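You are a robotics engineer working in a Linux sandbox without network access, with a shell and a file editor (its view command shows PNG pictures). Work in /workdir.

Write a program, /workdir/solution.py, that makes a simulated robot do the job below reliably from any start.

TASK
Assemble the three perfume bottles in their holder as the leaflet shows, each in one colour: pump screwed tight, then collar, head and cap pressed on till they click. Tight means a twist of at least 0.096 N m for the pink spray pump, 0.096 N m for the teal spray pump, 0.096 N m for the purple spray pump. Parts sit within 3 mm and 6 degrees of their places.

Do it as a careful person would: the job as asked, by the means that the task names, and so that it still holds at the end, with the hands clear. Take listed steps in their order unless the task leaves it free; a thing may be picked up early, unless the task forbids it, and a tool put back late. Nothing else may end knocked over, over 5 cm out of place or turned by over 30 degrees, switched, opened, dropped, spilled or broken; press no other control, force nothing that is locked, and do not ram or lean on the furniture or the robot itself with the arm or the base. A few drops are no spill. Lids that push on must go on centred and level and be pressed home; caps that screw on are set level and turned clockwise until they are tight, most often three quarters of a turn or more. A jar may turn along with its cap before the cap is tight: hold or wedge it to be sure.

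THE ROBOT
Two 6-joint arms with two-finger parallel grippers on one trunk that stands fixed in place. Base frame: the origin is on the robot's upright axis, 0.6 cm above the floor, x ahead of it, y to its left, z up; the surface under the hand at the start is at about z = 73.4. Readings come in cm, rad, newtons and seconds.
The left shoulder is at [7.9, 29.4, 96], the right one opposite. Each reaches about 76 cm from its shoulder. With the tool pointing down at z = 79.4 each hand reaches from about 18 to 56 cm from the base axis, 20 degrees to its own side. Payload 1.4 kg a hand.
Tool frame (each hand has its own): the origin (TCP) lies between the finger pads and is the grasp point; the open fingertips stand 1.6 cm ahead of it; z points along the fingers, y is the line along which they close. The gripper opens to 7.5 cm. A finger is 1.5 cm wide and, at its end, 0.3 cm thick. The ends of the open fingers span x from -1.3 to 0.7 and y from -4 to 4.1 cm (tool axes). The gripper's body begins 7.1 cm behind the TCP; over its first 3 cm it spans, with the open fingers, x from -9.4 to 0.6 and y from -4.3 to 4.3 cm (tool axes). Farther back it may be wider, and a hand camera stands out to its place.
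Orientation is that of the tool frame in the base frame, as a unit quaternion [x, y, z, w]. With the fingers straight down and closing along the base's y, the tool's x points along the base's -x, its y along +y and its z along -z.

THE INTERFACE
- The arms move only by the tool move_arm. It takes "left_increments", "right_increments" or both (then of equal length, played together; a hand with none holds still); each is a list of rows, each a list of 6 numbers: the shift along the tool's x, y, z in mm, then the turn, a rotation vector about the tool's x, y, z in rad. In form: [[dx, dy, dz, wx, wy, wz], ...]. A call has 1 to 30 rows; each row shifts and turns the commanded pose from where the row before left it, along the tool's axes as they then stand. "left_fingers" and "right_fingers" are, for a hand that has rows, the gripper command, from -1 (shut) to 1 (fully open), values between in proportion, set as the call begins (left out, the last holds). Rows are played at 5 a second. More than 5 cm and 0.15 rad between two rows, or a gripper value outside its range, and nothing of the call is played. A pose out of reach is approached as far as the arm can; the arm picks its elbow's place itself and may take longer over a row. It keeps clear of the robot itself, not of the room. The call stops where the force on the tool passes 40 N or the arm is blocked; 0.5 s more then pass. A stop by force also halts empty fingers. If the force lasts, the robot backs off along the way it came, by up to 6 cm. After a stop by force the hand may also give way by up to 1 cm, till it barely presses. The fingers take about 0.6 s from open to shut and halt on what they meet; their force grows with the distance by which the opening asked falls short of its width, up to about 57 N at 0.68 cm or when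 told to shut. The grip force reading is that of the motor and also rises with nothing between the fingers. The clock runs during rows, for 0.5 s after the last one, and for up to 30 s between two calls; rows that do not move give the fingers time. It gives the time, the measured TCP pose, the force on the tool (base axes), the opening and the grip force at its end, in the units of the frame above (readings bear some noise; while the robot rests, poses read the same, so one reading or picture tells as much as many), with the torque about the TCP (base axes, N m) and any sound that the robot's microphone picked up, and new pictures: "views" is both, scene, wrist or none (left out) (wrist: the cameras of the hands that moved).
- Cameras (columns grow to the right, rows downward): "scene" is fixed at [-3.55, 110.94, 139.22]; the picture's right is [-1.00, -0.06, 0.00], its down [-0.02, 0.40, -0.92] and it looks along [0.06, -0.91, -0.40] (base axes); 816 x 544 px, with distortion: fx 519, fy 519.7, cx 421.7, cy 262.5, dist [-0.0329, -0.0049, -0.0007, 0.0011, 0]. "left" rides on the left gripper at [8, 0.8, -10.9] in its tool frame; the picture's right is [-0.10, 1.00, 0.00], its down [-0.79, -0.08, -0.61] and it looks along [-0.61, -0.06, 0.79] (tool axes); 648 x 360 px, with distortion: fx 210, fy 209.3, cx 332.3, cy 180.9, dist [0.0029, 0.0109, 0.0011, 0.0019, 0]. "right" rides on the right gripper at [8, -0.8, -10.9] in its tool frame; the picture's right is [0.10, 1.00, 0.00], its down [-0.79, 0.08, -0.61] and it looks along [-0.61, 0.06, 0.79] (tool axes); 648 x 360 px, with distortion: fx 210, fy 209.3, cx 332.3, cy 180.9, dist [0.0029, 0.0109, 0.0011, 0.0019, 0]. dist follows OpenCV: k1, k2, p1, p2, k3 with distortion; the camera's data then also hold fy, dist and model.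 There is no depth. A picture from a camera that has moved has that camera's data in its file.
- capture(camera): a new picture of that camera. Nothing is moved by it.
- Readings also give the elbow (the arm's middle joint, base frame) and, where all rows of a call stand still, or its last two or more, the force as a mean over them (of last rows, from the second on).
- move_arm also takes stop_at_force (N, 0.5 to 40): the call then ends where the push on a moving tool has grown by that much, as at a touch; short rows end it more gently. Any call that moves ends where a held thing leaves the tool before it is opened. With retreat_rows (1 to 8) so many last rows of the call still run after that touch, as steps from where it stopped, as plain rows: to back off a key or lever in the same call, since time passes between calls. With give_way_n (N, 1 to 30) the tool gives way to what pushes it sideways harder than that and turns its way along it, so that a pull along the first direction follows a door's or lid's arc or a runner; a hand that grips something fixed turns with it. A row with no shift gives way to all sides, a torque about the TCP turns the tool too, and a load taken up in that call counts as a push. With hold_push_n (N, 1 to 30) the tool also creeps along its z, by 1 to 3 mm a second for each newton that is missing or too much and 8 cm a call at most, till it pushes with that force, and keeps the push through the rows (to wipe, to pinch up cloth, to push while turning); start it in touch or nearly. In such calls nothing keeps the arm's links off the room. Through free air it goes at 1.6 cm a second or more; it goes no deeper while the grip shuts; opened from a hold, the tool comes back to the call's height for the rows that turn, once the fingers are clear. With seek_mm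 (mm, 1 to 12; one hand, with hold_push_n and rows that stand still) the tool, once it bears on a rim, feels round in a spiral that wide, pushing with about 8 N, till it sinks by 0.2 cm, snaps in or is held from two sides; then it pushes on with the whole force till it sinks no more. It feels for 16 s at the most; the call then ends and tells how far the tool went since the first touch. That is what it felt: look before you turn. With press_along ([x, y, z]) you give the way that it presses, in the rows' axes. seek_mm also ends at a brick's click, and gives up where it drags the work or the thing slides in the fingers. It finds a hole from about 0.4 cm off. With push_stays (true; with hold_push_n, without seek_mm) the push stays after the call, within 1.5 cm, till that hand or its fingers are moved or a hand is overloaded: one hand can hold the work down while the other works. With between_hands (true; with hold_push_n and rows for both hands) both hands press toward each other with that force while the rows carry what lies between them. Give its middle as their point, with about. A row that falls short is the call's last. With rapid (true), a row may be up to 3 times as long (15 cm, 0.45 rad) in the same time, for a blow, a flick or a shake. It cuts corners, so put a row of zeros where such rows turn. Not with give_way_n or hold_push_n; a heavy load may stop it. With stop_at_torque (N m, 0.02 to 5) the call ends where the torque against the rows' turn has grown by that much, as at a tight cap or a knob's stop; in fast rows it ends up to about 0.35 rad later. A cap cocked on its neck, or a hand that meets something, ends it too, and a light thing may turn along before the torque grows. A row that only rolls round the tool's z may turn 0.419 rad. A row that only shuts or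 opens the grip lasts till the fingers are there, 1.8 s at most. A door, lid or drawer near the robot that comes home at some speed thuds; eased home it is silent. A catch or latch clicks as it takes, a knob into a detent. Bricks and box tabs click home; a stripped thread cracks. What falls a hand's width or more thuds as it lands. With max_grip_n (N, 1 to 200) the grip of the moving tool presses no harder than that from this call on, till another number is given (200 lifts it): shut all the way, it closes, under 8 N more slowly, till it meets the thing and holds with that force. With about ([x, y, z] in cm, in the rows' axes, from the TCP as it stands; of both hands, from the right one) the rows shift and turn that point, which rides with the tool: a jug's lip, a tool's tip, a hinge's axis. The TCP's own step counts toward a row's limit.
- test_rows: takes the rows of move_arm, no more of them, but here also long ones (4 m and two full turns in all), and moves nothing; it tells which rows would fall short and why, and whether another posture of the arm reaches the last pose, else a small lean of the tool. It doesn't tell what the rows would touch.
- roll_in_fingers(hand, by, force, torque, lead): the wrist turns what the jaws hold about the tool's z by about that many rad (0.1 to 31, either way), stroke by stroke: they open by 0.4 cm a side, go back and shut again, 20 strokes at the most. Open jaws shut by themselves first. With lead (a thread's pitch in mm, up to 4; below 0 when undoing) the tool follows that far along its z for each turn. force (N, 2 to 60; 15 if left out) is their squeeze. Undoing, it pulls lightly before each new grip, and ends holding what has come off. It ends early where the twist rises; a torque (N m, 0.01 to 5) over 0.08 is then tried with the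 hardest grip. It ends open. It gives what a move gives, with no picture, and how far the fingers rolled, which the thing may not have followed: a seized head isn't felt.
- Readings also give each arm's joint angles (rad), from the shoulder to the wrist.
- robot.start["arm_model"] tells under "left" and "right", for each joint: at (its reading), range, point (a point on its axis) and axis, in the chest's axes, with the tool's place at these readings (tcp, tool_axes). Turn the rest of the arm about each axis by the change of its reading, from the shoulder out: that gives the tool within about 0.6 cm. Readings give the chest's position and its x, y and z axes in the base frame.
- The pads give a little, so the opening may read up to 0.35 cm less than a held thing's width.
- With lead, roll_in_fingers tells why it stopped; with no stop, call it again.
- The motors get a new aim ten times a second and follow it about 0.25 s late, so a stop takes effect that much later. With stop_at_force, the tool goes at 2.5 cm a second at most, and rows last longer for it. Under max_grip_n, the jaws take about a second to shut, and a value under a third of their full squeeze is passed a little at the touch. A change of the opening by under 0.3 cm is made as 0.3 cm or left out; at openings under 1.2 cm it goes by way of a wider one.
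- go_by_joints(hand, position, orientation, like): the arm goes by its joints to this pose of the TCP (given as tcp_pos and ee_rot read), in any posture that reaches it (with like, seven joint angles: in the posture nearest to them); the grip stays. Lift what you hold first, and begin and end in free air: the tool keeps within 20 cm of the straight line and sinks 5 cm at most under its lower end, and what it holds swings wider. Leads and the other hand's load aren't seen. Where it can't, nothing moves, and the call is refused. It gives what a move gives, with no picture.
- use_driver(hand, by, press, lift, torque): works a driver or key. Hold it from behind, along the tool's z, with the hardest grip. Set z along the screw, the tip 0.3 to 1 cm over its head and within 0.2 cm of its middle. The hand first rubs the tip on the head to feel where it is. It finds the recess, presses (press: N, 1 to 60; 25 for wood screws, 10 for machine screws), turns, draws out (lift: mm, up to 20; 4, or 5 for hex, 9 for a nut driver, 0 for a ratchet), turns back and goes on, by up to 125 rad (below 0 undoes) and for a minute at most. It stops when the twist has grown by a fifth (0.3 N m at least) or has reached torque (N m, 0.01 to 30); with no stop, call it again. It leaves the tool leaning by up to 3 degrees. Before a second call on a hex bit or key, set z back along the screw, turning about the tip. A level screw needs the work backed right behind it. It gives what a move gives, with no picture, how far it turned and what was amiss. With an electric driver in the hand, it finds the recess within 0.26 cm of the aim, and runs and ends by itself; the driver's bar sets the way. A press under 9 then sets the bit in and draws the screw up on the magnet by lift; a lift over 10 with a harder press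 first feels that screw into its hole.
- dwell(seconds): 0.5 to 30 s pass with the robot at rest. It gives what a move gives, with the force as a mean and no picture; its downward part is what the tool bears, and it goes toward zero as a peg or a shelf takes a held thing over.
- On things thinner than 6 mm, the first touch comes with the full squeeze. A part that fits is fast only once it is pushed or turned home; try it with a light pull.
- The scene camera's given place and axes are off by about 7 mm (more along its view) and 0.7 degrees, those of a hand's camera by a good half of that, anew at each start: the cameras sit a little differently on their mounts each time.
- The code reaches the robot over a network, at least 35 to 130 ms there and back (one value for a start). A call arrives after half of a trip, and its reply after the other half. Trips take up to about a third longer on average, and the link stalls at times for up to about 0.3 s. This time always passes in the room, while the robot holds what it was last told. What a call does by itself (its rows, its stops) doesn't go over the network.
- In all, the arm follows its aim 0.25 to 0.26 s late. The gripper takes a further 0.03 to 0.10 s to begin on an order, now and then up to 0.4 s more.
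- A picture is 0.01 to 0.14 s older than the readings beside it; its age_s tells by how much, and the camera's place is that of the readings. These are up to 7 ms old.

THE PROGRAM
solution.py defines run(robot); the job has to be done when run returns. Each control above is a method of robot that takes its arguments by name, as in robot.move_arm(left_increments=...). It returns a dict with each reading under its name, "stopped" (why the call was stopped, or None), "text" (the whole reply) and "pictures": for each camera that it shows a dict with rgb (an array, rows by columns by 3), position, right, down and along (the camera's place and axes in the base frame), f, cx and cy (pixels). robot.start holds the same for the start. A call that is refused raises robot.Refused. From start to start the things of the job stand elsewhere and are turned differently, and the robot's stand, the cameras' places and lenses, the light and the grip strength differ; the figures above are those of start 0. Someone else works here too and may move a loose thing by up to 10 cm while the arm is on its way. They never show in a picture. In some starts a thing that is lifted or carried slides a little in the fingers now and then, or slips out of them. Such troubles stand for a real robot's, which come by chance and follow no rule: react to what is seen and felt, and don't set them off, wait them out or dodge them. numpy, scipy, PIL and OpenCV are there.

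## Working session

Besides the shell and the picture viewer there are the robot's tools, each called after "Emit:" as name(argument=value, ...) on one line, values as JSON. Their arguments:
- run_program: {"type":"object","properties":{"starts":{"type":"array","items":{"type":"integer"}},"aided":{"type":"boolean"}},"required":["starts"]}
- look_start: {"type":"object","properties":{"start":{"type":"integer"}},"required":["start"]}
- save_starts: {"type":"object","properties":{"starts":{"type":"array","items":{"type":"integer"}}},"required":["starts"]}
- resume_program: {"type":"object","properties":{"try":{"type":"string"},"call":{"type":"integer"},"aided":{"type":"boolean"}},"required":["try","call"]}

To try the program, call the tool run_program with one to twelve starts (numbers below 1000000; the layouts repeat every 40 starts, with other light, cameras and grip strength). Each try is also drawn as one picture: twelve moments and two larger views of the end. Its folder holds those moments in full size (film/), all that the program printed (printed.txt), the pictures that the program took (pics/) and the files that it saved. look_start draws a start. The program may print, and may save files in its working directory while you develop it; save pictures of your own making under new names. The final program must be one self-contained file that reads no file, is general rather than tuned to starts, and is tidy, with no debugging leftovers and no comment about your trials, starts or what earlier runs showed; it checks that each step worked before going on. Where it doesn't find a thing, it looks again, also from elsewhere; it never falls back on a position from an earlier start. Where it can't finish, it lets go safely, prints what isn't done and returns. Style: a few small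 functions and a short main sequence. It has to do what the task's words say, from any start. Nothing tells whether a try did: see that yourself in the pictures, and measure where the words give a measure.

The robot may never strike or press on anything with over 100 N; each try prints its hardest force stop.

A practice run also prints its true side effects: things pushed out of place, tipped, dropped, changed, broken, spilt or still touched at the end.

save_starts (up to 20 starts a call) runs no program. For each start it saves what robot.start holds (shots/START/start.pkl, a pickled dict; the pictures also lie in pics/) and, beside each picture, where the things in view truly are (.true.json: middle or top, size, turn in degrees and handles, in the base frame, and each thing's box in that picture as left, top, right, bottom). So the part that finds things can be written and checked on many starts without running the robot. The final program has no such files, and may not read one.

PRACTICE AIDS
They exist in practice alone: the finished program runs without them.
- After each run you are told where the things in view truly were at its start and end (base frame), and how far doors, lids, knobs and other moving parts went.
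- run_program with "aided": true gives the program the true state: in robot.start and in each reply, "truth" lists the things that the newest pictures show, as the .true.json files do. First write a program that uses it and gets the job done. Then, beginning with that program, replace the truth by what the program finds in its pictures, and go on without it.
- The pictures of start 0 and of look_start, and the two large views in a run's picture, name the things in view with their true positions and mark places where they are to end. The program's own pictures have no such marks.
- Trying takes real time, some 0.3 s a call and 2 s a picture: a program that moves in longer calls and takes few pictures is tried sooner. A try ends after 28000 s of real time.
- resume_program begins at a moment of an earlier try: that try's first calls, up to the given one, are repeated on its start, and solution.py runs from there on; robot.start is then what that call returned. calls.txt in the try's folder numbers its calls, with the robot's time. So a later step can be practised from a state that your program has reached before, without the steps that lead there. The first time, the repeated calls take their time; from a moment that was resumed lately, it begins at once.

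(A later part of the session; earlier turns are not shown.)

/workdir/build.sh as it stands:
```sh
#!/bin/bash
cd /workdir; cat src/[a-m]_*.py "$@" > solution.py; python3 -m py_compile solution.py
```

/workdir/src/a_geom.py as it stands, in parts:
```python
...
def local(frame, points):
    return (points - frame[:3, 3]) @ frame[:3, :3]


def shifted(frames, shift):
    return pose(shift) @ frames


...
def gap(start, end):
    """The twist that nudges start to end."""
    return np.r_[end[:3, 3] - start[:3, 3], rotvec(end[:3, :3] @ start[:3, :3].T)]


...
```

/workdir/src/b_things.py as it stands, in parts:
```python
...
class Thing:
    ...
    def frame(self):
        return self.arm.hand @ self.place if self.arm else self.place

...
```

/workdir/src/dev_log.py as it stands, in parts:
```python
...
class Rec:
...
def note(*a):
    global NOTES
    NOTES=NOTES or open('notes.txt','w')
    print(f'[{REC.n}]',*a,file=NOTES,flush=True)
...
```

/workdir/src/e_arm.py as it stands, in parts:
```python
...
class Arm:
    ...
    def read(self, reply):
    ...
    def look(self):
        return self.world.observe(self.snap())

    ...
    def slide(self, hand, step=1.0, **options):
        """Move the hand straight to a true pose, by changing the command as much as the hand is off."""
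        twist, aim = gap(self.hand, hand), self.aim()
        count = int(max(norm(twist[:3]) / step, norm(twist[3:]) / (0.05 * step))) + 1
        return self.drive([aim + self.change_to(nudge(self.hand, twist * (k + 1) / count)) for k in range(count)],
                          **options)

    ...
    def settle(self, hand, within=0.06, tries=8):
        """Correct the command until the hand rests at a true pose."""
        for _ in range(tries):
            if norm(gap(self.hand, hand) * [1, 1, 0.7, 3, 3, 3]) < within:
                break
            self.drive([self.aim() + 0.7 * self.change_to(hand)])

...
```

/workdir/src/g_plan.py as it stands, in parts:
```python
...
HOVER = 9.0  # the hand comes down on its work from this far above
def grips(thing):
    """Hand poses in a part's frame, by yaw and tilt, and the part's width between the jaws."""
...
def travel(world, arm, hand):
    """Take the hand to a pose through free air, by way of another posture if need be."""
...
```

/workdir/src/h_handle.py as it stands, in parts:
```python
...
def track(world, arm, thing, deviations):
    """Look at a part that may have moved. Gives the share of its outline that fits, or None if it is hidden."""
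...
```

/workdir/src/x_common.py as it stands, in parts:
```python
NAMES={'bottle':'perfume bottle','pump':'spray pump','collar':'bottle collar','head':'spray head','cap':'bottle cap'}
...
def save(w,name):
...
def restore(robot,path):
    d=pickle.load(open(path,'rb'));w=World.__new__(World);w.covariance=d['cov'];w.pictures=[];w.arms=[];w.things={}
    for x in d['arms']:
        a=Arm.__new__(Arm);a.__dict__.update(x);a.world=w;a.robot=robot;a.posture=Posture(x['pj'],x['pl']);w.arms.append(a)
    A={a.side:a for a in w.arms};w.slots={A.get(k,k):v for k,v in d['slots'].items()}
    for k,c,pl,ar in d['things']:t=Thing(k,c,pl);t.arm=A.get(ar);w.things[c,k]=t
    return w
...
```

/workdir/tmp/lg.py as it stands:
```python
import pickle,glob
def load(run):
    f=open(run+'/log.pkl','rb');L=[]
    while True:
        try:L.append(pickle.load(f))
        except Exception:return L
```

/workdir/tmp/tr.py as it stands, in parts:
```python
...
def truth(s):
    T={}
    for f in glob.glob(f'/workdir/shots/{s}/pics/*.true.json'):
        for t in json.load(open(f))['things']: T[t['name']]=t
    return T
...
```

```bash
cd /workdir && cat src/e_arm.py src/f_find.py
```

```text
# ---------------------------------------------------------------- arms

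# An arm's errors, six numbers a row: twist of its base, joint offsets, sag per torque, backlash,
# twist of the tool, and a twist that is new in each posture.
USUAL_ERRORS = np.array([[0, 0, -74.0, 0, 0, 0], [0] * 6, [0, 0, 0.004, 0.004, 0, 0],
                         [0.0022, 0.0002, 0.0002, 0.0003, 0.0005, 0.0005], [0] * 6, [0] * 6])
ERROR_DOUBTS = np.array([[0.6, 0.4, 1.0, 0.005, 0.02, 0.003], [0.015, 0.025, 0.03, 0.045, 0.04, 0.045],
                         [0, 0.003, 0.007, 0.007, 0.007, 0.004], [0.0005] * 6,
                         [0.3, 0.3, 0.3, 0.008, 0.015, 0.03], [0.04] * 3 + [0.0015] * 3])
ERROR_DRIFT = np.array([[0.02] * 3 + [0.0004] * 3, [0.0006] * 6] + [[0] * 6] * 4)
STIFFNESS = np.array([80, 80, 80, 10, 10, 10])  # N m per rad


class Trouble(Exception):
    """A step has not worked."""


class Posture:
    """Joint angles, the side of its backlash that each joint rests on, and the torques on them."""

    def __init__(self, joints, lash):
        self.joints, self.lash, self.torques = joints, lash, weight_torques(joints)


class Arm:
    """One arm: its readings, its command and where its hand truly is."""

    def __init__(self, robot, side, world):
        self.robot, self.side, self.world = robot, side, world
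        self.shoulder = SHOULDERS[side]
        self.errors = USUAL_ERRORS.copy()
        self.posture = None
        world.doubt(self, ERROR_DOUBTS.ravel())
        self.read(robot.start)
        self.command = self.reading
        data = robot.start["pictures"][side]
        axes = Rotation.from_matrix(np.transpose([data["right"], data["down"], data["along"]])).as_matrix()
        self.mount = inv(self.reading) @ pose(data["position"], axes)

    @property
    def held(self):
        return next((thing for thing in self.world.things.values() if thing.arm is self), None)

    def read(self, reply):
        self.reply = reply
        axes = Rotation.from_quat(reply[f"{self.side}_ee_rot"]).as_matrix()
        self.reading = pose(reply[f"{self.side}_tcp_pos"], axes)
        self.opening = reply[f"{self.side}_gripper_width"]
        self.force, self.moment = (np.array(reply[f"{self.side}_{name}"]) for name in ("ft_force", "moment"))
        joints = solve_joints(shifted(self.reading, -self.shoulder))[0]
        lash = np.clip(self.posture.lash - (joints - self.posture.joints) / 0.0022, -1, 1) if self.posture else 0 * joints
        self.take(Posture(joints, lash))

    def take(self, posture):
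        """Go over to another posture; the farther off it is, the less the known errors hold."""
        way = norm(posture.joints - self.posture.joints) if self.posture else 0
        kept = 0.9 * np.exp(-way / 0.3)
        self.errors[5] *= kept
        self.world.fade(self.world.slots[self][-6:], kept)
        drift = ERROR_DRIFT * np.sqrt(way)
        drift[5] = ERROR_DOUBTS[5] * np.sqrt(1 - kept ** 2)
        self.world.doubt(self, drift.ravel())
        self.posture = posture
        self.hand = self.true_hand(posture)

    def correct(self, step):
        self.errors = self.errors + step.reshape(6, 6)
        self.hand = self.true_hand(self.posture)

    def true_joints(self, posture):
        return posture.joints + self.errors[1] + self.errors[2] * posture.torques + self.errors[3] * posture.lash

    def true_hand(self, posture):
        base, tool = nudge(pose(self.shoulder), self.errors[0]), nudge(pose(), self.errors[4])
        return nudge(base @ link_frames(self.true_joints(posture))[6] @ tool, self.errors[5])

    def error_slopes(self, posture):
        hand, twists = self.true_hand(posture), joint_twists(self.true_joints(posture))
        return np.hstack([lever(hand[:3, 3] - self.shoulder - self.errors[0, :3]), twists, twists * posture.torques,
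                          twists * posture.lash, np.kron(np.eye(2), hand[:3, :3]), np.eye(6)])

    def joints_for(self, hands, torques=None):
        """Joint readings that bring the hand to true poses, and their room to the limits."""
        base, tool = nudge(pose(self.shoulder), self.errors[0]), nudge(pose(), self.errors[4])
        joints = solve_joints(inv(base) @ hands @ inv(tool))[0]
        stretched = joints[..., 2] - LOWEST[2]
        joints = joints - self.errors[1] - self.errors[2] * (self.posture.torques if torques is None else torques)
        return joints, np.minimum(np.minimum(joints - LOWEST, HIGHEST - joints).min(-1), stretched)

    def exact_joints(self, hand):
        return self.joints_for(hand, weight_torques(self.joints_for(hand)[0]))[0]

    def hands_at(self, joints):
        base, tool = nudge(pose(self.shoulder), self.errors[0]), nudge(pose(), self.errors[4])
        return base @ link_frames(joints + self.errors[1] + self.errors[2] * self.posture.torques)[6] @ tool

    def balls(self, hands, opening):
        """The hand, its wrist motor and its forearm at these poses, as balls in the world."""
        balls = hand_balls(opening)
        elbow, wrist, tool = link_frames(self.joints_for(hands)[0])[[2, 4, 6]]
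        shoulder = hands @ inv(tool)
        centres = np.hstack([apply(hands, balls[:, :3]), apply(shoulder @ wrist, np.array([6.5 * Z])),
                             apply(shoulder @ elbow, np.linspace(LINKS[3], [6, 0, 6], 4))])
        return np.dstack([centres, np.tile(np.r_[balls[:, 3], [4.3] * 5], (len(hands), 1))])

    def rows_to(self, command):
        """Advance the command to a pose by as few rows as may be, rounded as the robot rounds them."""
        twist = gap(self.command, command)
        for left in range(int(max(norm(twist[:3]) / 4.8, norm(twist[3:]) / 0.145)), -1, -1):
            step = gap(pose(), inv(self.command) @ command) / (left + 1)
            step = np.r_[step[:3].round(2), step[3:].round(3)]
            self.command = self.command @ nudge(pose(), step)
            yield (step * [10, 10, 10, 1, 1, 1]).round(3).tolist()

    def play(self, commands, opening=None, **options):
        """Send commanded poses. Tells whether all of them were played."""
        if opening is not None:
            options[f"{self.side}_fingers"] = float(np.clip(2 * opening / FULL_OPENING - 1, -1, 1))
        rows = [row for command in commands for row in self.rows_to(command)]
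        for first in range(0, len(rows), 30):
            self.read(self.robot.move_arm(**{f"{self.side}_increments": rows[first:first + 30]}, **options))
            if self.reply["stopped"] or "out of reach" in self.reply["text"]:
                self.command = self.reading
                return False
        return True

    def snap(self):
        """Come to rest and take a picture."""
        self.play([self.command], views="wrist")
        picture = Picture(self.reply["pictures"][self.side], self)
        self.world.pictures = self.world.pictures[-40:] + [picture]
        return picture

    def look(self):
        return self.world.observe(self.snap())

    def aim(self):
        """The joint angles that are commanded now."""
        return solve_joints(shifted(self.command, -self.shoulder))[0]

    def change_to(self, hand):
        """The change of the joint angles that takes the hand to a true pose."""
        return self.exact_joints(hand) - self.exact_joints(self.hand)

    def drive(self, path, **options):
        return self.play(list(shifted(link_frames(np.array(path))[6], self.shoulder)), **options)

    def slide(self, hand, step=1.0, **options):
        """Move the hand straight to a true pose, by changing the command as much as the hand is off."""
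        twist, aim = gap(self.hand, hand), self.aim()
        count = int(max(norm(twist[:3]) / step, norm(twist[3:]) / (0.05 * step))) + 1
        return self.drive([aim + self.change_to(nudge(self.hand, twist * (k + 1) / count)) for k in range(count)],
                          **options)

    def strain(self, force):
        """The change of the command that makes the blocked hand push down with a force."""
        return joint_twists(self.true_joints(self.posture))[2] * -force / 100 / STIFFNESS

    def settle(self, hand, within=0.06, tries=8):
        """Correct the command until the hand rests at a true pose."""
        for _ in range(tries):
            if norm(gap(self.hand, hand) * [1, 1, 0.7, 3, 3, 3]) < within:
                break
            self.drive([self.aim() + 0.7 * self.change_to(hand)])

    def joint_path(self, waypoints, pace=1.0):
        """Joint angles through the waypoints, in steps that one row can take."""
        path = []
        for start, end in zip(waypoints, waypoints[1:]):
            tools = link_frames(np.linspace(start, end, 9))[6]
            steps = inv(tools[:-1]) @ tools[1:]
            size = max(norm(steps[:, :3, 3], axis=1).max() / 3.0, norm(rotvec(steps[:, :3, :3]), axis=1).max() / 0.12)
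            path += list(np.linspace(start, end, int(8 * size / pace) + 2)[1:])

    def follow(self, waypoints, pace=1.0, **options):
        return self.drive(self.joint_path([self.aim(), *waypoints], pace), **options)

    def calibrate_mount(self, pictures):
        """Place the camera against the fingers by where it sees their tips."""
        rays = [self.mount[:3, :3] @ pictures[0].ray(tip) for tip in fingertip_pixels(pictures)]
        first, second = (ray / ray[2] for ray in rays)
        position = OPEN_TIP * [1, 0, 1] - (first + second) * OPEN_TIP[1] / norm(second - first)
        if norm(position - self.mount[:3, 3]) < 1.8:
            self.mount[:3, 3] = position
        for picture in pictures:
            picture.free = picture.beside_gripper()



# ---------------------------------------------------------------- finding things

AREAS = {"bottle": 26, "pump": 3.8, "collar": 7.5, "head": 2.0, "cap": 13}  # of their outlines, roughly


def votes(pictures, points, colour):
    """The share of the pictures in which each point has the colour."""
    total = count = 0
    for picture in pictures:
        seen = local(picture.camera, points)
        pixels = picture.project(seen)
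        free = sample(picture.free, pixels) * (seen[..., 2] > 1)
        total, count = total + free * sample(picture.masks[colour], pixels), count + free
    return total / (count + 0.5)


def find_slab(pictures, kind, colour, around, reach, yaws):
    """The place where the top of a box shows in its colour, with other colours all round it."""
    prism, cell = SHAPES[kind][0], 0.4
    steps = cell * np.arange(-int(reach / cell) - 38, int(reach / cell) + 39)
    points = np.stack(np.meshgrid(steps + around[0], steps + around[1], prism.top, indexing="ij"), -1)[:, :, 0]
    shares = votes(pictures, points, colour).astype(np.float32)
    window = points[:77, :77] - points[38, 38]
    results = []
    for yaw in yaws:
        distance = box_distance((window @ rot(yaw * Z))[..., :2], prism.half)
        inside, rim = distance < 0, (distance > 0) & (distance < 2)
        scores = cv2.matchTemplate(shares, (inside / inside.sum() - rim / rim.sum()).astype(np.float32), cv2.TM_CCORR)
        row, column = np.unravel_index(scores.argmax(), scores.shape)
        results.append((scores.max(), pose(points[row + 38, column + 38] * [1, 1, 0], rot(yaw * Z))))
    score, place = max(results, key=lambda result: result[0])
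    return score, Thing(kind, colour, place)


def find_leaflet(pictures, holder):
    """The leaning leaflet behind the holder, by its white lower edge and corners against the table."""
    lean = rot(0.47 * Y)
    along, corners = np.outer(np.linspace(-20, 20, 14), Y), np.array([[0, y, z] for y in (-1, 1) for z in (1, 2, 3)])
    inside = np.vstack([along + 0.6 * Z, corners * [1, 20.3, 1]]) @ lean.T
    outside = np.vstack([along - 0.6 * Z, corners * [1, 21.7, 1]]) @ lean.T
    trials = np.array(list(itertools.product(np.arange(11, 21, 0.5), np.arange(-13, 8), np.arange(-0.2, 0.21, 0.025))))
    feet = holder.frame @ pose(trials * [1, 1, 0], rot(trials * Z))
    scores = votes(pictures, apply(feet, inside), "white") * votes(pictures, apply(feet, outside), "wooden")
    return feet[scores.mean(1).argmax()] @ pose(axes=lean) @ pose(SHAPES["leaflet"][0].half[0] * X)


def review(world, pictures):
    """Fit the model anew to pictures that were taken earlier, the best views of the holder first."""
    holder, postures = world.things["pale", "holder"], [arm.posture for arm in world.arms]

    def worth(picture):
        outline = Outline(holder, picture, picture.camera)
        return outline.in_sight(outline.points, []).sum() / outline.whole - outline.range / 200

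    for arm in world.arms:
        world.doubt(arm, ERROR_DOUBTS.ravel(), anew=True)
    for thing in world.things.values():
        world.add(thing, loose(thing))
    for picture in sorted(pictures, key=worth, reverse=True):
        picture.arm.take(picture.posture)
        world.observe(picture)
    for arm, posture in zip(world.arms, postures):
        arm.take(posture)


def loose(thing):
    return STANDING if thing.frame[2, 2] > 0.99 else LYING


def find_fixtures(world, pictures):
    """Find the holder, the white block and the leaflet, and the cameras' errors with them."""
    score, holder = find_slab(pictures, "holder", "pale", (45, 5), 30, np.arange(-1.2, 1.21, 0.05))
    if score < 0.2:
        return False
    world.things.clear()
    world.add(holder, STANDING)
    review(world, pictures)
    yaws = heading(holder.frame[:, 0]) + np.arange(-0.3, 0.31, 0.03)
    world.add(find_slab(pictures, "block", "white", apply(holder.frame, -19 * Y), 9, yaws)[1], STANDING)
    leaflet = find_leaflet(pictures, holder)
    for name, offset in (("middle", 0), ("left", 63), ("right", -63)):  # the neighbours' leaflets stand in its row
        world.add(Thing("leaflet", name, shifted(leaflet, offset * holder.frame[:3, 1])), STANDING)
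    return True


def blobs(picture, colour):
    """The middle of each patch of a colour, and its area as seen from 1 cm."""
    contours = cv2.findContours(picture.masks[colour] & picture.free, cv2.RETR_EXTERNAL, cv2.CHAIN_APPROX_SIMPLE)[0]
    for hull in map(cv2.convexHull, contours):
        moments = cv2.moments(hull)
        if moments["m00"] > 8:
            middle = np.array([moments["m10"], moments["m01"]]) / moments["m00"]
            area = moments["m00"] + cv2.arcLength(hull, True) / 2
            yield middle, area / picture.focal.prod() / norm(picture.ray(middle)) ** 3


def spots(world, pictures, kind, colour, height):
    """Where patches of the right colour and size put a part's middle, if that is at the given height."""
    points, holder = [], world.things["pale", "holder"].frame
    for picture in pictures:
        eye = picture.camera[:3, 3]
        for middle, area in blobs(picture, colour):
            point = picture.point_at(middle, height)
            on_bench = box_distance(local(holder, point)[:2] - [0, 5], [36, 52]) < 0
            if on_bench and 0.3 < area * norm(point - eye) ** 2 / AREAS[kind] < 1.9:
                points.append(point)
    points = np.reshape(points, (-1, 3))
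    for other in world.things.values():
        if other.kind != "holder" and (other.colour, other.kind) != (colour, kind):
            points = points[other.distance(points) > -1.0 * (other.kind == "leaflet")]
    if len(points):
        ring = SHAPES["cap"][0].corners[:32:2] * 2.5
        points = points[votes(pictures, points[:, None] * [1, 1, 0] + ring, "wooden").mean(1) > 0.15]
    for _ in range(6):
        if not len(points):
            break
        near = norm(points[:, None] - points, axis=-1) < 0.6
        crowd = near[near.sum(1).argmax()]
        yield points[crowd].mean(0)
        points = points[~crowd]


def likeness(thing, views):
    """How well a thing's outline shows in the pictures, each given with the known things' outlines."""
    total, count = 0, 0.3
    for picture, camera, others in views:
        outline = Outline(thing, picture, camera)
        outline.keep(outline.in_sight(outline.points, others))
        if len(outline.points) >= 6:
            weight = len(outline.points) / outline.whole * min(30 / outline.range, 2)
            total, count = total + weight * outline.contrast(3)[0], count + weight
    return total / count


def pump_axes(pictures, middle):
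    """How a pump lies, by the direction in which its white tube leaves the ferrule."""
    yaws, tilts = (grid.ravel() for grid in np.meshgrid(np.arange(0, 6.28, 0.08), np.arange(1.1, 2.5, 0.12)))
    axes = rot(np.outer(yaws, Z)) @ rot(np.outer(tilts, Y))
    points = middle + axes[:, None, :, 2] * np.array([1.3, -1.4, -2, -2.6, -3.2, -3.8, -4.4])[:, None]
    return axes[np.argmax(votes(pictures, points, "streak").sum(1) * (points[:, :, 2].min(1) > 0))]


def candidates(world, pictures, kind, colour):
    """Places that a part might have."""
    half = SHAPES[kind][0 if kind == "bottle" else -1].top / 2
    for height in (1.05, 1.7, 2.4, 3.1) if kind == "pump" else (half,):
        for spot in spots(world, pictures, kind, colour, height):
            turns = rot(np.outer(np.arange(12 if kind == "bottle" else 1) * np.pi / 12, Z))
            for axes in [pump_axes(pictures, spot)] if kind == "pump" else turns:
                yield Thing(kind, colour, pose(spot - half * axes[:, 2], axes))


def find_part(world, pictures, kind, colour):
    views = [(picture, picture.camera, world.outlines(picture)) for picture in pictures]
    scored = [(likeness(thing, views), thing) for thing in candidates(world, pictures, kind, colour)]
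    return sorted(scored, key=lambda pair: -pair[0])
```

```bash
cd /workdir && cat src/g_plan.py src/h_handle.py src/dev_log.py src/x_common.py src/x_exp2.py
```

```text
# ---------------------------------------------------------------- planning

TILTS = np.radians(np.arange(-132, 133, 6))
GRIP_HEIGHT = {"bottle": 3.8, "pump": 0.85, "collar": 1.2, "head": 0.9, "cap": 2.2}  # of the pads on a part
TIP_HEIGHT = {"bottle": 2.5, "pump": -0.1, "collar": 0.5, "head": 0.2, "cap": 1.0}  # the least for the fingertips
JAW_ROOM = 0.55  # between each open jaw and the part
HOVER = 9.0  # the hand comes down on its work from this far above


def grips(thing):
    """Hand poses in a part's frame, by yaw and tilt, and the part's width between the jaws."""
    yaws = np.arange(4) * np.pi / 2 if thing.kind == "bottle" else np.arange(36) * np.pi / 18
    axes = tool_axes(yaws)[:, None] @ DOWN @ tool_axes(0.0, TILTS)
    drop = ((finger_corners(0)[0].reshape(-1, 3) - PAD) @ axes[0, :, 2].T).min(0)
    heights = np.maximum(GRIP_HEIGHT[thing.kind], TIP_HEIGHT[thing.kind] - np.maximum(drop, -1))
    return pose(np.outer(heights, Z) - axes @ PAD, axes)


def width(thing, grip):
    prism = thing.prisms[0 if thing.kind == "bottle" else -1]
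    return 2 * prism.half[int(abs(grip[1, 1]) > 0.7)]


def rate(world, arm, hands, opening, skip, rises=(0, 2, 5, HOVER)):
    """How well the arm can come down to each pose from above; minus infinity if it can't."""
    flat = hands.reshape(-1, 4, 4)
    scores = np.where((np.abs(flat[:, 2, 1]) < 0.15) & (flat[:, 2, 2] < -0.3), 1.0, -1.0)
    for rise in rises:
        scores = np.minimum(scores, (arm.joints_for(shifted(flat, rise * Z))[1] - 0.06) / 0.3)
    for rise in rises:
        live = np.flatnonzero(scores > 0)
        if len(live):
            balls = arm.balls(shifted(flat[live], rise * Z), opening)
            is_tip = np.arange(balls.shape[1]) < 0
            is_tip[:len(hand_balls(0))] = hand_balls(0)[:, 2] > -1
            room = np.minimum(world.clearance(balls[:, is_tip], skip, table=False) - 0.1,
                              world.clearance(balls[:, ~is_tip], skip) - 0.4)
            scores[live] = np.minimum(scores[live], np.where(balls[:, is_tip, 2].min(1) > 0.03, room, -1))
    joints = np.abs(arm.joints_for(flat)[0])
    ease = 2 * np.sqrt(np.abs(scores)) - 1.5 * flat[:, 2, 2] - 0.3 * joints[:, 4] - 0.1 * joints[:, 5]
    return np.where(scores > 0, ease, -np.inf).reshape(hands.shape[:-2])


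def levelled(thing):
    """The part's frame, spun so that level jaws can take it even where it lies on its side."""
    frame = thing.frame
    if thing.kind == "bottle" or abs(frame[2, 2]) > 0.95:
        return frame
    across = unit(np.cross(Z, frame[:3, 2]))
    return pose(frame[:3, 3], np.c_[np.cross(across, frame[:3, 2]), across, frame[:3, 2]])


class Holds:
    """For a part at some place: the best grip and its score, by arm and by the way it sits in the hand."""

    def __init__(self, world, thing, frame, skip=(), only=None):
        choices = grips(thing)
        choices = choices.reshape(2, -1, 4, 4) if thing.kind == "bottle" else choices
        widths = np.array([width(thing, grip) for grip in choices[0]])
        scores = np.full((len(world.arms), *choices.shape[:2]), -np.inf)
        for (index, arm), size in itertools.product(enumerate(world.arms), set(widths)):
            some = (widths == size) & (only is None or np.isfinite(only.scores[index]))
            if some.any():
                scores[index][:, some] = rate(world, arm, frame @ choices[:, some], size + 2 * JAW_ROOM, [thing, *skip])
        self.frame, self.scores = frame, scores.max(1)
        self.grips = choices[scores.argmax(1), np.arange(len(widths))]


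class Move:
    """The best way for one arm to take a part from one place to another."""

    def __init__(self, world, source, target):
        scores = source.scores + target.scores
        best = np.unravel_index(scores.argmax(), scores.shape)
        self.score, self.arm, self.target = scores[best], world.arms[best[0]], target.frame
        self.grip, self.spin = source.grips[best], target.grips[best] @ inv(source.grips[best])


def free_places(world, thing):
    """Places on the bare table where a part could be put down, the roomiest first."""
    holder = world.things["pale", "holder"].frame
    points = apply(holder, np.array(list(itertools.product(range(-20, 13, 2), range(-16, 30, 2), [0.0]))))
    room = world.clearance(np.pad(points + Z, ((0, 0), (0, 1)))[:, None], [thing], table=False)
    bare = votes(world.pictures, points[:, None] + 2 * SHAPES["cap"][0].corners[:32:4], "wooden").min(1) > 0.3
    worth = np.minimum(room, 8) - 0.15 * norm(points - [33, 0, 0], axis=1)
    usable = bare & (room > 3.5)
    points = points[usable][np.argsort(-worth[usable])]
    while len(points):
        for turn in rot(np.outer(np.arange({"bottle": 4, "pump": 8}.get(thing.kind, 1)) * np.pi / 4, Z)):
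            place = pose(points[0], turn) @ (pose([0.9, 0, 1.03], rot(Y * np.pi / 2)) if thing.rods else pose())
            if world.clearance(np.pad(apply(place, thing.skin), ((0, 0), (0, 1))), [thing], table=False) > 1.5:
                yield place
        points = points[norm(points - points[0], axis=1) > 5]


def plan_detour(world, thing, source, target):
    """The best move to a place on the table from which the part can go on to its target, and their score."""
    best, most = None, -np.inf
    for count, place in enumerate(free_places(world, thing)):
        first = Move(world, source, Holds(world, thing, place, only=source))
        onward = Move(world, Holds(world, thing, place, only=target), target)
        score = first.score + max(onward.score, -10) - 7.5
        if score > most:
            best, most = first, score
        if count > 24 and most > 0:
            break
    return best, most


def is_free(world, arm, waypoints, margin):
    hands = arm.hands_at(arm.joint_path(waypoints, 0.6))
    balls = arm.balls(hands, arm.opening)
    if arm.held:
        points = apply(hands @ arm.held.place, arm.held.skin)
        balls = np.hstack([balls, np.pad(points, ((0, 0), (0, 0), (0, 1)))])
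    room = world.clearance(balls)
    steps = 0.2 * np.arange(len(room))
    return (room > np.minimum(margin, np.minimum(room[0] + steps, room[-1] + steps[::-1]) - 0.3)).all()


def travel(world, arm, hand):
    """Take the hand to a pose through free air, by way of another posture if need be."""
    start, end = arm.posture.joints, arm.exact_joints(hand)
    ways = [[start, end]]
    for share in (0.3, 0.6, 1.0):
        raised = [joints + share * (np.r_[joints[0], 0.1, -0.25, 1.3, 0, joints[5]] - joints) for joints in (start, end)]
        ways += [[start, np.mean(raised, axis=0), end], [start, *raised, end]]
    for way in ways:
        if is_free(world, arm, way, 2.5):
            if not arm.follow(way[1:]):
                raise Trouble(f"the {arm.side} arm was stopped on its way")
            return
    raise Trouble(f"the {arm.side} arm has no free way")


# ---------------------------------------------------------------- handling

GRIP_FORCE = 25
NUDGED = np.array([0.15, 0.15, 0.02, 0.01, 0.01, 0.04])  # doubt about a part that the jaws have just met or left


def track(world, arm, thing, deviations):
    """Look at a part that may have moved. Gives the share of its outline that fits, or None if it is hidden."""
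    world.doubt(str(thing), deviations)
    share = arm.look().get(thing)
    if share is not None and share < 0.5:
        world.doubt(str(thing), 3 * np.asarray(deviations))
        share = world.observe(world.pictures[-1]).get(thing)
    return share


def pick(world, arm, thing, grip):
    """Take a part and lift it."""
    def above(height):
        return shifted(thing.frame @ grip, height * Z)

    travel(world, arm, above(HOVER))
    track(world, arm, thing, 0.2 * loose(thing))
    arm.slide(above(4), 2, opening=width(thing, grip) + 2 * JAW_ROOM)
    arm.look()
    arm.settle(above(3), 0.15)
    arm.slide(above(0.5))
    arm.look()
    arm.settle(above(0), 0.1)
    arm.look()
    arm.play([arm.command] * 6, opening=0, max_grip_n=GRIP_FORCE)
    track(world, arm, thing, NUDGED)
    world.hand_over(thing, arm)
    arm.slide(shifted(arm.hand, HOVER * Z), 2)
    track(world, arm, thing, [0.02, 0.02, 0.02, 0.01, 0.02, 0.01])


def lower(arm, goal, depth, within):
    """Creep down toward a pose, holding back while the part is off its line. Ends where it meets something."""
    def lag():
        return arm.reading[2, 3] - arm.command[2, 3]

    slack, free_lag = arm.aim() - arm.posture.joints, lag()
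    for _ in range(60):
        off = gap(arm.hand, goal)
        if -off[2] < depth or lag() - free_lag > 0.6:
            break
        step = 0.15 if norm(off[:2]) < within else 0.02
        arm.drive([arm.aim() + arm.change_to(nudge(arm.hand, off * [0.6, 0.6, 0, 0.3, 0.3, 0.3] - np.r_[step * Z, 0, 0, 0]))])
    return slack


def release(world, arm, thing):
    world.hand_over(thing, None)
    arm.play([arm.command] * 3, opening=arm.opening + 2 * JAW_ROOM)
    track(world, arm, thing, NUDGED + [0, 0, 0.1, 0, 0, 0])
    arm.slide(shifted(arm.hand, 4 * Z), 1.5)
    arm.look()
    arm.slide(shifted(arm.hand, (HOVER - 4) * Z), 2.5)
    arm.look()

import pickle, time, traceback
np.set_printoptions(precision=2,suppress=True,linewidth=170)
class Rec:
    def __init__(s,robot):
        s._r=robot;s.start=robot.start;s.Refused=robot.Refused;s.n=0;s.f=open('log.pkl','wb');pickle.dump(('start',{},robot.start),s.f);s.truth={t['name']:t for t in robot.start.get('truth',[])}
    def __getattr__(s,name):
        if name.startswith('_'): raise AttributeError(name)
        def call(**k):
            o=getattr(s._r,name)(**k);s.n+=1;pickle.dump((name,k,o),s.f);s.f.flush()
            s.truth.update({t['name']:t for t in o.get('truth') or []});return o
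        return call
NOTES=None
def note(*a):
    global NOTES
    NOTES=NOTES or open('notes.txt','w')
    print(f'[{REC.n}]',*a,file=NOTES,flush=True)
OVER=None
_look=Arm.look
def _dev_look(self):
    global OVER
    r=_look(self);OVER=OVER or open('over.pkl','wb')
    p=self.world.pictures[-1];O=self.world.outlines(p);D=[]
    for o in O:
        if len(o.points):
            D.append((o.pixels.astype(np.float32),o.in_sight(o.points,O)))
            if o.thing.rods:
                q=p.project(apply(o.view,np.outer(np.arange(-4.27,2.5,.42),Z)));D.append((q,np.zeros(len(q),bool)))
    pickle.dump((REC.n,D),OVER);OVER.flush()
    low={str(k):round(float(v),2) for k,v in r.items() if v<.5 and norm(k.middle-self.hand[:3,3])<15}
    if low:note('low',low)
    return r
Arm.look=_dev_look
NAMES={'bottle':'perfume bottle','pump':'spray pump','collar':'bottle collar','head':'spray head','cap':'bottle cap'}
def park(a):
    sg=np.sign(a.shoulder[1]);a.follow([a.joints_for(pose([27,sg*42,23],tool_axes(sg*.4,.1)))[0]])
def dev_survey(w):
    for a in w.arms: park(a)
    for a,sg in zip(w.arms,(1,-1)):
        P=[]
        for x,y,z,yaw,tilt in[(28,38,20,0,-.2),(27,22,20,-.3,-.25),(26,4,18,-.3,-.15),(33,6,19,-1.2,0),(38,10,18,0,0),(38,20,18,.8,0),(40,30,18,-1.2,0),(40,32,18,-.2,0)]:
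            a.follow([a.joints_for(pose([x,sg*y,z],tool_axes(sg*yaw,tilt)))[0]]);P.append(a.snap())
        a.calibrate_mount(P);park(a)
    P=w.pictures
    find_fixtures(w,P)
    for k in ('bottle','cap','collar','pump','head'):
        for c in COLOURS:
            R=find_part(w,P,k,c)
            if R and R[0][0]>.4:w.add(R[0][1],loose(R[0][1]))
    review(w,P);review(w,P)
def save(w,name):
    R=[a.robot for a in w.arms];P=w.pictures;w.pictures=[]
    for a in w.arms:a.robot=None
    import sys,types,__main__
    d=dict(cov=w.covariance,slots={(k.side if isinstance(k,Arm) else k):v for k,v in w.slots.items()},
      arms=[{k:(v if k not in('world','posture','held') else None) for k,v in vars(a).items()}|{'pj':a.posture.joints,'pl':a.posture.lash} for a in w.arms],
      things=[(t.kind,t.colour,t.place,t.arm and t.arm.side) for t in w.things.values()])
    pickle.dump(d,open(f'w_{REC.n}.pkl','wb'));note('saved',name)
    for a,r in zip(w.arms,R):a.robot=r
    w.pictures=P
def rep(a):
    r=a.reply;return f"open {a.opening} grip {r[a.side+'_finger_force']} F {a.force} M {a.moment} stop {r['stopped']}"+(" SOUND "+str(r.get("sound")) if r.get("sound") else "")

def restore(robot,path):
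    d=pickle.load(open(path,'rb'));w=World.__new__(World);w.covariance=d['cov'];w.pictures=[];w.arms=[];w.things={}
    for x in d['arms']:
        a=Arm.__new__(Arm);a.__dict__.update(x);a.world=w;a.robot=robot;a.posture=Posture(x['pj'],x['pl']);w.arms.append(a)
    A={a.side:a for a in w.arms};w.slots={A.get(k,k):v for k,v in d['slots'].items()}
    for k,c,pl,ar in d['things']:t=Thing(k,c,pl);t.arm=A.get(ar);w.things[c,k]=t
    return w
SEAT={'bottle':0,'pump':5.25,'collar':5.2,'head':7.1,'cap':5.55}
def target(w,t):
    if t.kind=='bottle':
        return w.things['pale','holder'].frame@pose([0,POCKET_STEP*(1-COLOURS.index(t.colour)),POCKET_FLOOR],rot(Z*np.pi/2))
    return pose(w.things[t.colour,'bottle'].frame[:3]@[0,0,SEAT[t.kind],1])
def tru(t):
    x=REC.truth[t.colour+' '+NAMES[t.kind]];b=REC.truth[t.colour+' perfume bottle']
    return f"T {np.array(x['centre'][:2])-b['centre'][:2]} top {x['foot_top_z'][1]-b['foot_top_z'][0]:.1f} yaw {x['yaw']} tilt {x['tilt']} btilt {b['tilt']}"
def run(robot):
    global REC
    REC=robot=Rec(robot)
    w=World(robot);dev_survey(w)
    for k in KINDS[:2]:
      for c in COLOURS:
       for _ in range(3):
        t=w.things[c,k];t.place=levelled(t);t0=time.time()
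        own=[w.things[c,x] for x in KINDS[:KINDS.index(k)]]
        S,T=Holds(w,t,t.frame),Holds(w,t,target(w,t),own);m=Move(w,S,T);final=True
        if m.score<4:
            m2,sc=plan_detour(w,t,S,T);note('detour',m.score,sc)
            if sc>m.score:m=m2;final=False
        if not np.isfinite(m.score):break
        a=m.arm;note('PLAN',t,m.score,a.side,final,m.target[:3,3],'tilt',np.degrees(np.arctan2(m.grip[2,0],-m.grip[2,2])),time.time()-t0)
        for o in w.arms:
            if o is not a and abs(o.hand[1,3])<40:park(o)
        pick(w,a,t,m.grip)
        tg=lambda:(target(w,t) if final else m.target)@m.spin
        goal=lambda z:shifted(tg()@inv(t.place),z*Z)
        travel(w,a,goal(HOVER));a.look()
        top={'bottle':2.1,'pump':5.8}[k] if final else 1
        a.slide(goal(top+.5),2);a.look();a.settle(goal(top));a.look();a.settle(goal(top-.2));note('off',gap(a.hand,goal(0)),'inhand',gap(inv(m.grip),t.place))
        for z,wi in {'bottle':[(1.2,.05),(-1,.15)],'pump':[(4.8,.08),(2.6,.2),(1.2,.07),(-1,.06)]}[k] if final else [(-1,.2)]:
            sl=lower(a,goal(0),z,wi);w.doubt(str(t),[.01,.01,.01,.003,.01,.003]);a.look();note(z,gap(tg(),t.frame),a.force,tru(t))
        a.drive([a.posture.joints+sl]);release(w,a,t);note('final',gap(tg(),t.frame),tru(t));save(w,t)
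        if final:break
    save(w,'end')
```

```bash
cd /workdir && cat src/x_exp3.py; tail -5 runs/014_start2/calls.txt; sed -n 395,405p runs/014_start2/calls.txt | cut -c1-200; cat runs/014_start2/notes.txt | cut -c1-220 | sed -n 1,80p; cat tmp/show.py; cat shots/2/*scene*.true.json | head -60
```

```text
def run(robot):
    global REC
    REC=robot=Rec(robot)
    w=World(robot);a=w.arms[0]
    q0=a.joints_for(pose([42,10,15],tool_axes(-.3,.1)))[0]
    for mode in range(6):
        a.follow([q0+[0,-.05,-.1,.1,0,0],q0])
        for i in range(40):
            c=shifted(a.command,-.07*Z)
            yaw=lambda x:nudge(c,np.r_[0,0,0,0,0,x])
            rows=[[c,c],[yaw(.02),c,yaw(-.02),c,c],[yaw(.04*(-1)**i)]*2,[shifted(c,.5*Z),shifted(c,.25*Z),c,c],[shifted(c,.6*Z),shifted(c,.6*Z),c,c],[shifted(c,.07*Z*k/10) for k in range(10,-1,-1)]][mode]
            a.play(rows)
491 515.7 s move_arm
492 517.3 s move_arm
493 518.3 s move_arm
494 519.6 s move_arm
495 520.4 s move_arm
395 420.8 s move_arm
396 422.2 s move_arm
397 423.1 s move_arm
398 424.4 s move_arm
399 425.2 s move_arm
400 426.3 s move_arm
401 427.1 s move_arm
402 432.6 s move_arm
403 434.9 s move_arm
404 435.6 s move_arm
405 437.0 s move_arm
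[36] PLAN pink bottle 6.8383100981179155 left True [36.24  9.23  0.56] tilt 0.0 0.12052655220031738
[71] off [-0.01  0.04 -1.96  0.    0.    0.  ] inhand [-0.21 -0.   -0.03  0.   -0.03 -0.  ]
[80] 1.2 [-0.05 -0.01  1.03 -0.   -0.    0.  ] [-0.9  1.5 -0.1] T [0. 0.] top 6.3 yaw -93.0 tilt 2 btilt 2
[92] -1 [-0.03 -0.01  0.09  0.   -0.    0.  ] [ 0.1 -1.3  4. ] T [0. 0.] top 6.3 yaw -93.0 tilt 2 btilt 2
[99] final [-0.04  0.08  0.01  0.   -0.    0.  ] T [0. 0.] top 6.2 yaw -93.0 tilt 0 btilt 0
[99] saved pink bottle
[99] PLAN teal bottle 6.827249611718434 left True [35.82  0.75  0.58] tilt -6.000000000000001 0.11213970184326172
[135] off [-0.05  0.02 -1.93  0.    0.    0.  ] inhand [ 0.01  0.   -0.07 -0.   -0.01 -0.  ]
[146] 1.2 [ 0.09 -0.05  1.13  0.    0.   -0.  ] [-1.8  2.  -0.1] T [0. 0.] top 6.3 yaw 87.0 tilt 2 btilt 2
[159] -1 [ 0.1   0.01  0.02  0.   -0.01  0.  ] [-1.1  2.2  2.3] T [0. 0.] top 6.2 yaw 88.0 tilt 1 btilt 1
[166] final [ 0.02  0.05  0.03  0.   -0.01  0.  ] T [0. 0.] top 6.2 yaw 87.0 tilt 0 btilt 0
[166] saved teal bottle
[166] PLAN purple bottle 6.732879985781196 left True [35.39 -7.73  0.57] tilt -12.0 0.10790824890136719
[201] off [-0.09  0.09 -1.92  0.    0.01  0.  ] inhand [-0.13 -0.   -0.09  0.   -0.04  0.  ]
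[222] 1.2 [ 0.09 -0.07  1.16 -0.   -0.    0.  ] [ 1.1 -0.6 -1.4] T [0. 0.] top 6.3 yaw -92.0 tilt 2 btilt 2
[235] -1 [ 0.06  0.01  0.08 -0.    0.   -0.  ] [-1.1  1.4  0.3] T [0. 0.] top 6.3 yaw -93.0 tilt 2 btilt 2
[242] final [-0.    0.03  0.   -0.   -0.01  0.  ] T [0. 0.] top 6.2 yaw -93.0 tilt 0 btilt 0
[242] saved purple bottle
[242] detour -inf 4.0509485115020745
[242] PLAN pink pump 5.9993300548628286 left False [31.48 21.68  1.07] tilt -96.00000000000001 1.0178298950195312
[244] low {'teal bottle': 0.48}
[260] low {'purple bottle': 0.18}
[262] low {'pink pump': 0.49}
[274] off [-0.04  0.04 -0.81  0.    0.    0.01] inhand [ 0.03 -0.    0.31 -0.02 -0.02  0.01]
[285] -1 [ 0.02  0.06 -0.07 -0.    0.01  0.  ] [-2.3  0.9  5.2] T [-5.4 11.7] top 1.8 yaw -42.0 tilt 91 btilt 0
[292] final [-0.02  0.04 -0.12  0.02 -0.02 -0.01] T [-5.4 11.7] top 1.7 yaw -51.0 tilt 89 btilt 0
[292] saved pink pump
[292] PLAN pink pump 5.666178667988104 left True [36.22  9.35  5.86] tilt -59.99999999999999 0.26473379135131836
[294] low {'pink head': 0.36}
[296] low {'pink head': 0.43}
[300] low {'purple head': 0.0}
[307] low {'pink bottle': 0.47}
[327] off [-0.02 -0.03 -5.65  0.    0.   -0.  ] inhand [-0.18 -0.01  0.01  0.02 -0.01  0.  ]
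[337] low {'pale holder': 0.42}
[337] 4.8 [-0.08 -0.07  4.74 -0.    0.   -0.01] [-1.   0.5  0.5] T [-0.1  0. ] top 12.4 yaw -177.0 tilt 1 btilt 0
[354] low {'pink bottle': 0.47}
[354] 2.6 [-0.2   0.08  2.46  0.    0.01  0.  ] [-0.6  0.4  0.2] T [-0.2  0.1] top 10.1 yaw -176.0 tilt 1 btilt 0
[374] 1.2 [-0.   -0.12  1.1  -0.   -0.01 -0.  ] [-0.2 -0.3  0.9] T [ 0.  -0.1] top 8.7 yaw -176.0 tilt 0 btilt 0
[394] -1 [ 0.06 -0.03  0.59 -0.01 -0.01  0.  ] [0.6 0.1 2.8] T [0. 0.] top 8.2 yaw -176.0 tilt 0 btilt 0
[401] final [ 0.02 -0.02  0.53 -0.   -0.   -0.01] T [0. 0.] top 8.2 yaw -176.0 tilt 0 btilt 0
[401] saved pink pump
[401] detour -inf -inf
[401] PLAN purple pump 5.695413241747103 right True [35.38 -7.67  5.8 ] tilt -59.99999999999999 0.2928619384765625
[434] off [ 0.04  0.02 -5.65 -0.    0.    0.  ] inhand [ 0.08  0.01 -0.05  0.   -0.01 -0.01]
[454] 4.8 [ 0.07  0.04  5.24  0.01 -0.01 -0.  ] [-1.2  0.4  1.9] T [0.2 0.1] top 12.9 yaw -170.0 tilt 4 btilt 0
[460] 2.6 [ 0.15  0.07  5.25  0.01 -0.01 -0.  ] [-1.6 -0.9  3.5] T [0.3 0.2] top 12.9 yaw -170.0 tilt 4 btilt 0
[473] 1.2 [ 0.19  0.05  5.25  0.01 -0.01 -0.  ] [-0.2 -1.5  4.4] T [0.4 0.1] top 13.0 yaw -170.0 tilt 3 btilt 1
[488] -1 [ 0.12  0.05  5.25  0.01 -0.01 -0.  ] [-0.8 -0.7  5.4] T [0.3 0.1] top 12.9 yaw -170.0 tilt 4 btilt 0
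[491] low {'purple pump': 0.0}
[493] low {'purple pump': 0.02}
[495] low {'purple pump': 0.0}
[495] final [ 0.14  0.02  5.24  0.01 -0.02 -0.01] T [-10.4  -1.9] top 2.0 yaw -110.0 tilt 88 btilt 0
[495] saved purple pump
[495] saved end
import sys;sys.path[:0]=['/workdir/tmp']
from lg import *;from mont import *;import os
run=glob.glob('/workdir/runs/'+sys.argv[1]+'*')[0] if not os.path.isdir('/workdir/runs/'+sys.argv[1]) else '/workdir/runs/'+sys.argv[1]
mode=sys.argv[2];want=[int(x) for x in sys.argv[3:]]
O={}
try:
    f=open(run+'/over.pkl','rb')
    while 1:n,D=pickle.load(f);O[n]=D
except Exception:pass
f=open(run+'/log.pkl','rb');n=-1;ims=[]
while want:
    try:name,k,o=pickle.load(f);n+=1
    except Exception:break
    if n>=want[0] and o.get('pictures'):
        want.pop(0);p=list(o['pictures'].values())[-1]
        sc={'f':1,'z':3,'n':3,'m':2}[mode];im=cv2.resize(p['rgb'][...,::-1],None,fx=sc,fy=sc,interpolation=cv2.INTER_CUBIC)
        for P,V in O.get(n,[]) if mode!='n' else []:
            for q,v in zip(P,V):
                if abs(q).max()<2000: cv2.circle(im,tuple(np.round(((q+.5)*sc-.5)).astype(int).tolist()),1 if sc>1 else 0,(0,255,0) if v else (0,0,255),-1)
        if mode in'zn':im=im[80*3:260*3,225*3:441*3].copy()
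        if mode=='m':im=im[30*2:280*2,170*2:494*2].copy()
        cv2.putText(im,str(n),(5,20),0,.7,(0,255,255),2);ims.append(im)
mont(ims,min(3,len(ims)),'/workdir/tmp/a.png',.8 if mode!='f' else 1)cat: 'shots/2/*scene*.true.json': No such file or directory
```

```bash
cd /workdir && cat > src/x_exp4.py <<'EOF'
def tru(t):
    x=REC.truth[t.colour+' '+NAMES[t.kind]];b=REC.truth[t.colour+' perfume bottle']
    return f"T {np.array(x['centre'][:2])-b['centre'][:2]} top {x['foot_top_z'][1]-b['foot_top_z'][0]:.1f} yaw {x['yaw']} tilt {x['tilt']} btilt {b['tilt']} byaw {b['yaw']}"
def run(robot):
    global REC
    REC=robot=Rec(robot)
    w=restore(robot,'/workdir/runs/014_start2/w_401.pkl')
    t=w.things['pink','pump'];a=w.arms[0];b=w.things['pink','bottle']
    G=grips(t)[:,22];sc=rate(w,a,t.frame@G,3.2,[t,b]);note(sc)
    grip=G[sc.argmax()]
    above=lambda h:shifted(t.frame@grip,h*Z)
    travel(w,a,above(HOVER));a.look();a.slide(above(4),2,opening=3.2);a.look();a.settle(above(3),.15);a.slide(above(.5));a.look();a.settle(above(0),.06);a.look()
    note(gap(a.hand,above(0)),a.posture.joints,tru(t));note(list(a.reply))
    for i in range(2):
        r=robot.roll_in_fingers(hand='left',by=12,force=20,torque=.13,lead=3);a.read(r);a.command=a.reading
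        note(r['text']);note({k:v for k,v in r.items() if k not in('text','truth','pictures')});a.look();note(tru(t),gap(a.hand,above(0)))
    note(REC.truth['pink spray pump'])
    a.slide(shifted(a.hand,4*Z),1.5);track(w,a,t,[.1,.1,.5,.01,.01,.01]);a.slide(shifted(a.hand,5*Z),2.5);a.look();note(local(b.frame,t.frame[:3,3]))
    save(w,'x')
EOF
./build.sh src/dev_log.py src/x_common.py src/x_exp4.py
```

```text
(no output)
```

Emit:
resume_program(try="014_start2", call=401, aided=true)

```text
start 2: the program ran to its end; ended at 569 s after 25 calls; force stops 0; side effects: per bottle pink is still touched; picture: runs/015_start2/film.png
truly, at the start (base frame, cm): pink perfume bottle middle [22.6, 12.3, 77.3], turned -91.0 degrees; teal perfume bottle middle [28.0, 37.2, 77.3], turned 146.0 degrees; purple perfume bottle middle [41.5, 36.4, 77.3], turned -109.0 degrees; pink spray pump middle [27.8, -4.5, 75.2], turned 5.0 degrees; pink bottle collar middle [19.5, -4.2, 75.0], turned 81.0 degrees; pink spray head middle [30.9, 29.3, 74.8], turned 42.0 degrees; pink bottle cap middle [39.2, 17.6, 76.0], turned -38.0 degrees; teal spray pump middle [24.1, -13.1, 75.2], turned -94.0 degrees; teal bottle collar middle [28.6, 6.4, 75.0], turned 91.0 degrees; teal spray head middle [22.4, 20.9, 74.8], turned -130.0 degrees; teal bottle cap middle [43.3, 7.0, 76.0], turned -157.0 degrees; purple spray pump middle [22.7, -26.8, 75.2], turned -49.0 degrees; purple bottle collar middle [43.0, -16.1, 75.0], turned 101.0 degrees; purple spray head middle [38.1, 25.5, 74.8], turned -20.0 degrees; purple bottle cap middle [43.0, 1.4, 76.0], turned -9.0 degrees; perfume bottles leaflet middle [62.0, -6.1, 87.4], turned -96.0 degrees
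truly, at the end (base frame, cm): pink perfume bottle middle [36.4, 9.5, 86.3], turned -92.0 degrees; teal perfume bottle middle [36.2, 0.9, 77.9], turned 87.0 degrees; purple perfume bottle middle [35.8, -7.6, 77.9], turned -93.0 degrees; pink spray pump middle [36.4, 9.5, 88.0], turned 58.0 degrees; pink bottle collar middle [19.5, -4.2, 75.0], turned 81.0 degrees; pink spray head middle [30.9, 29.3, 74.8], turned 42.0 degrees; pink bottle cap middle [39.2, 17.6, 76.0], turned -38.0 degrees; teal spray pump middle [24.1, -13.1, 75.2], turned -94.0 degrees; teal bottle collar middle [28.6, 6.4, 75.0], turned 91.0 degrees; teal spray head middle [22.4, 20.9, 74.8], turned -130.0 degrees; teal bottle cap middle [43.3, 7.0, 76.0], turned -157.0 degrees; purple spray pump middle [22.7, -26.8, 75.2], turned -49.0 degrees; purple bottle collar middle [43.0, -16.1, 75.0], turned 101.0 degrees; purple spray head middle [38.1, 25.5, 74.8], turned -20.0 degrees; purple bottle cap middle [43.0, 1.4, 76.0], turned -9.0 degrees; perfume bottles leaflet middle [62.0, -6.1, 87.4], turned -96.0 degrees
truly, parts that move: pink gift box lid flap turns from 90 (shut) to 0 (open) degrees: 0 at the start, 0 to 0 on the way, 0 at the end
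```

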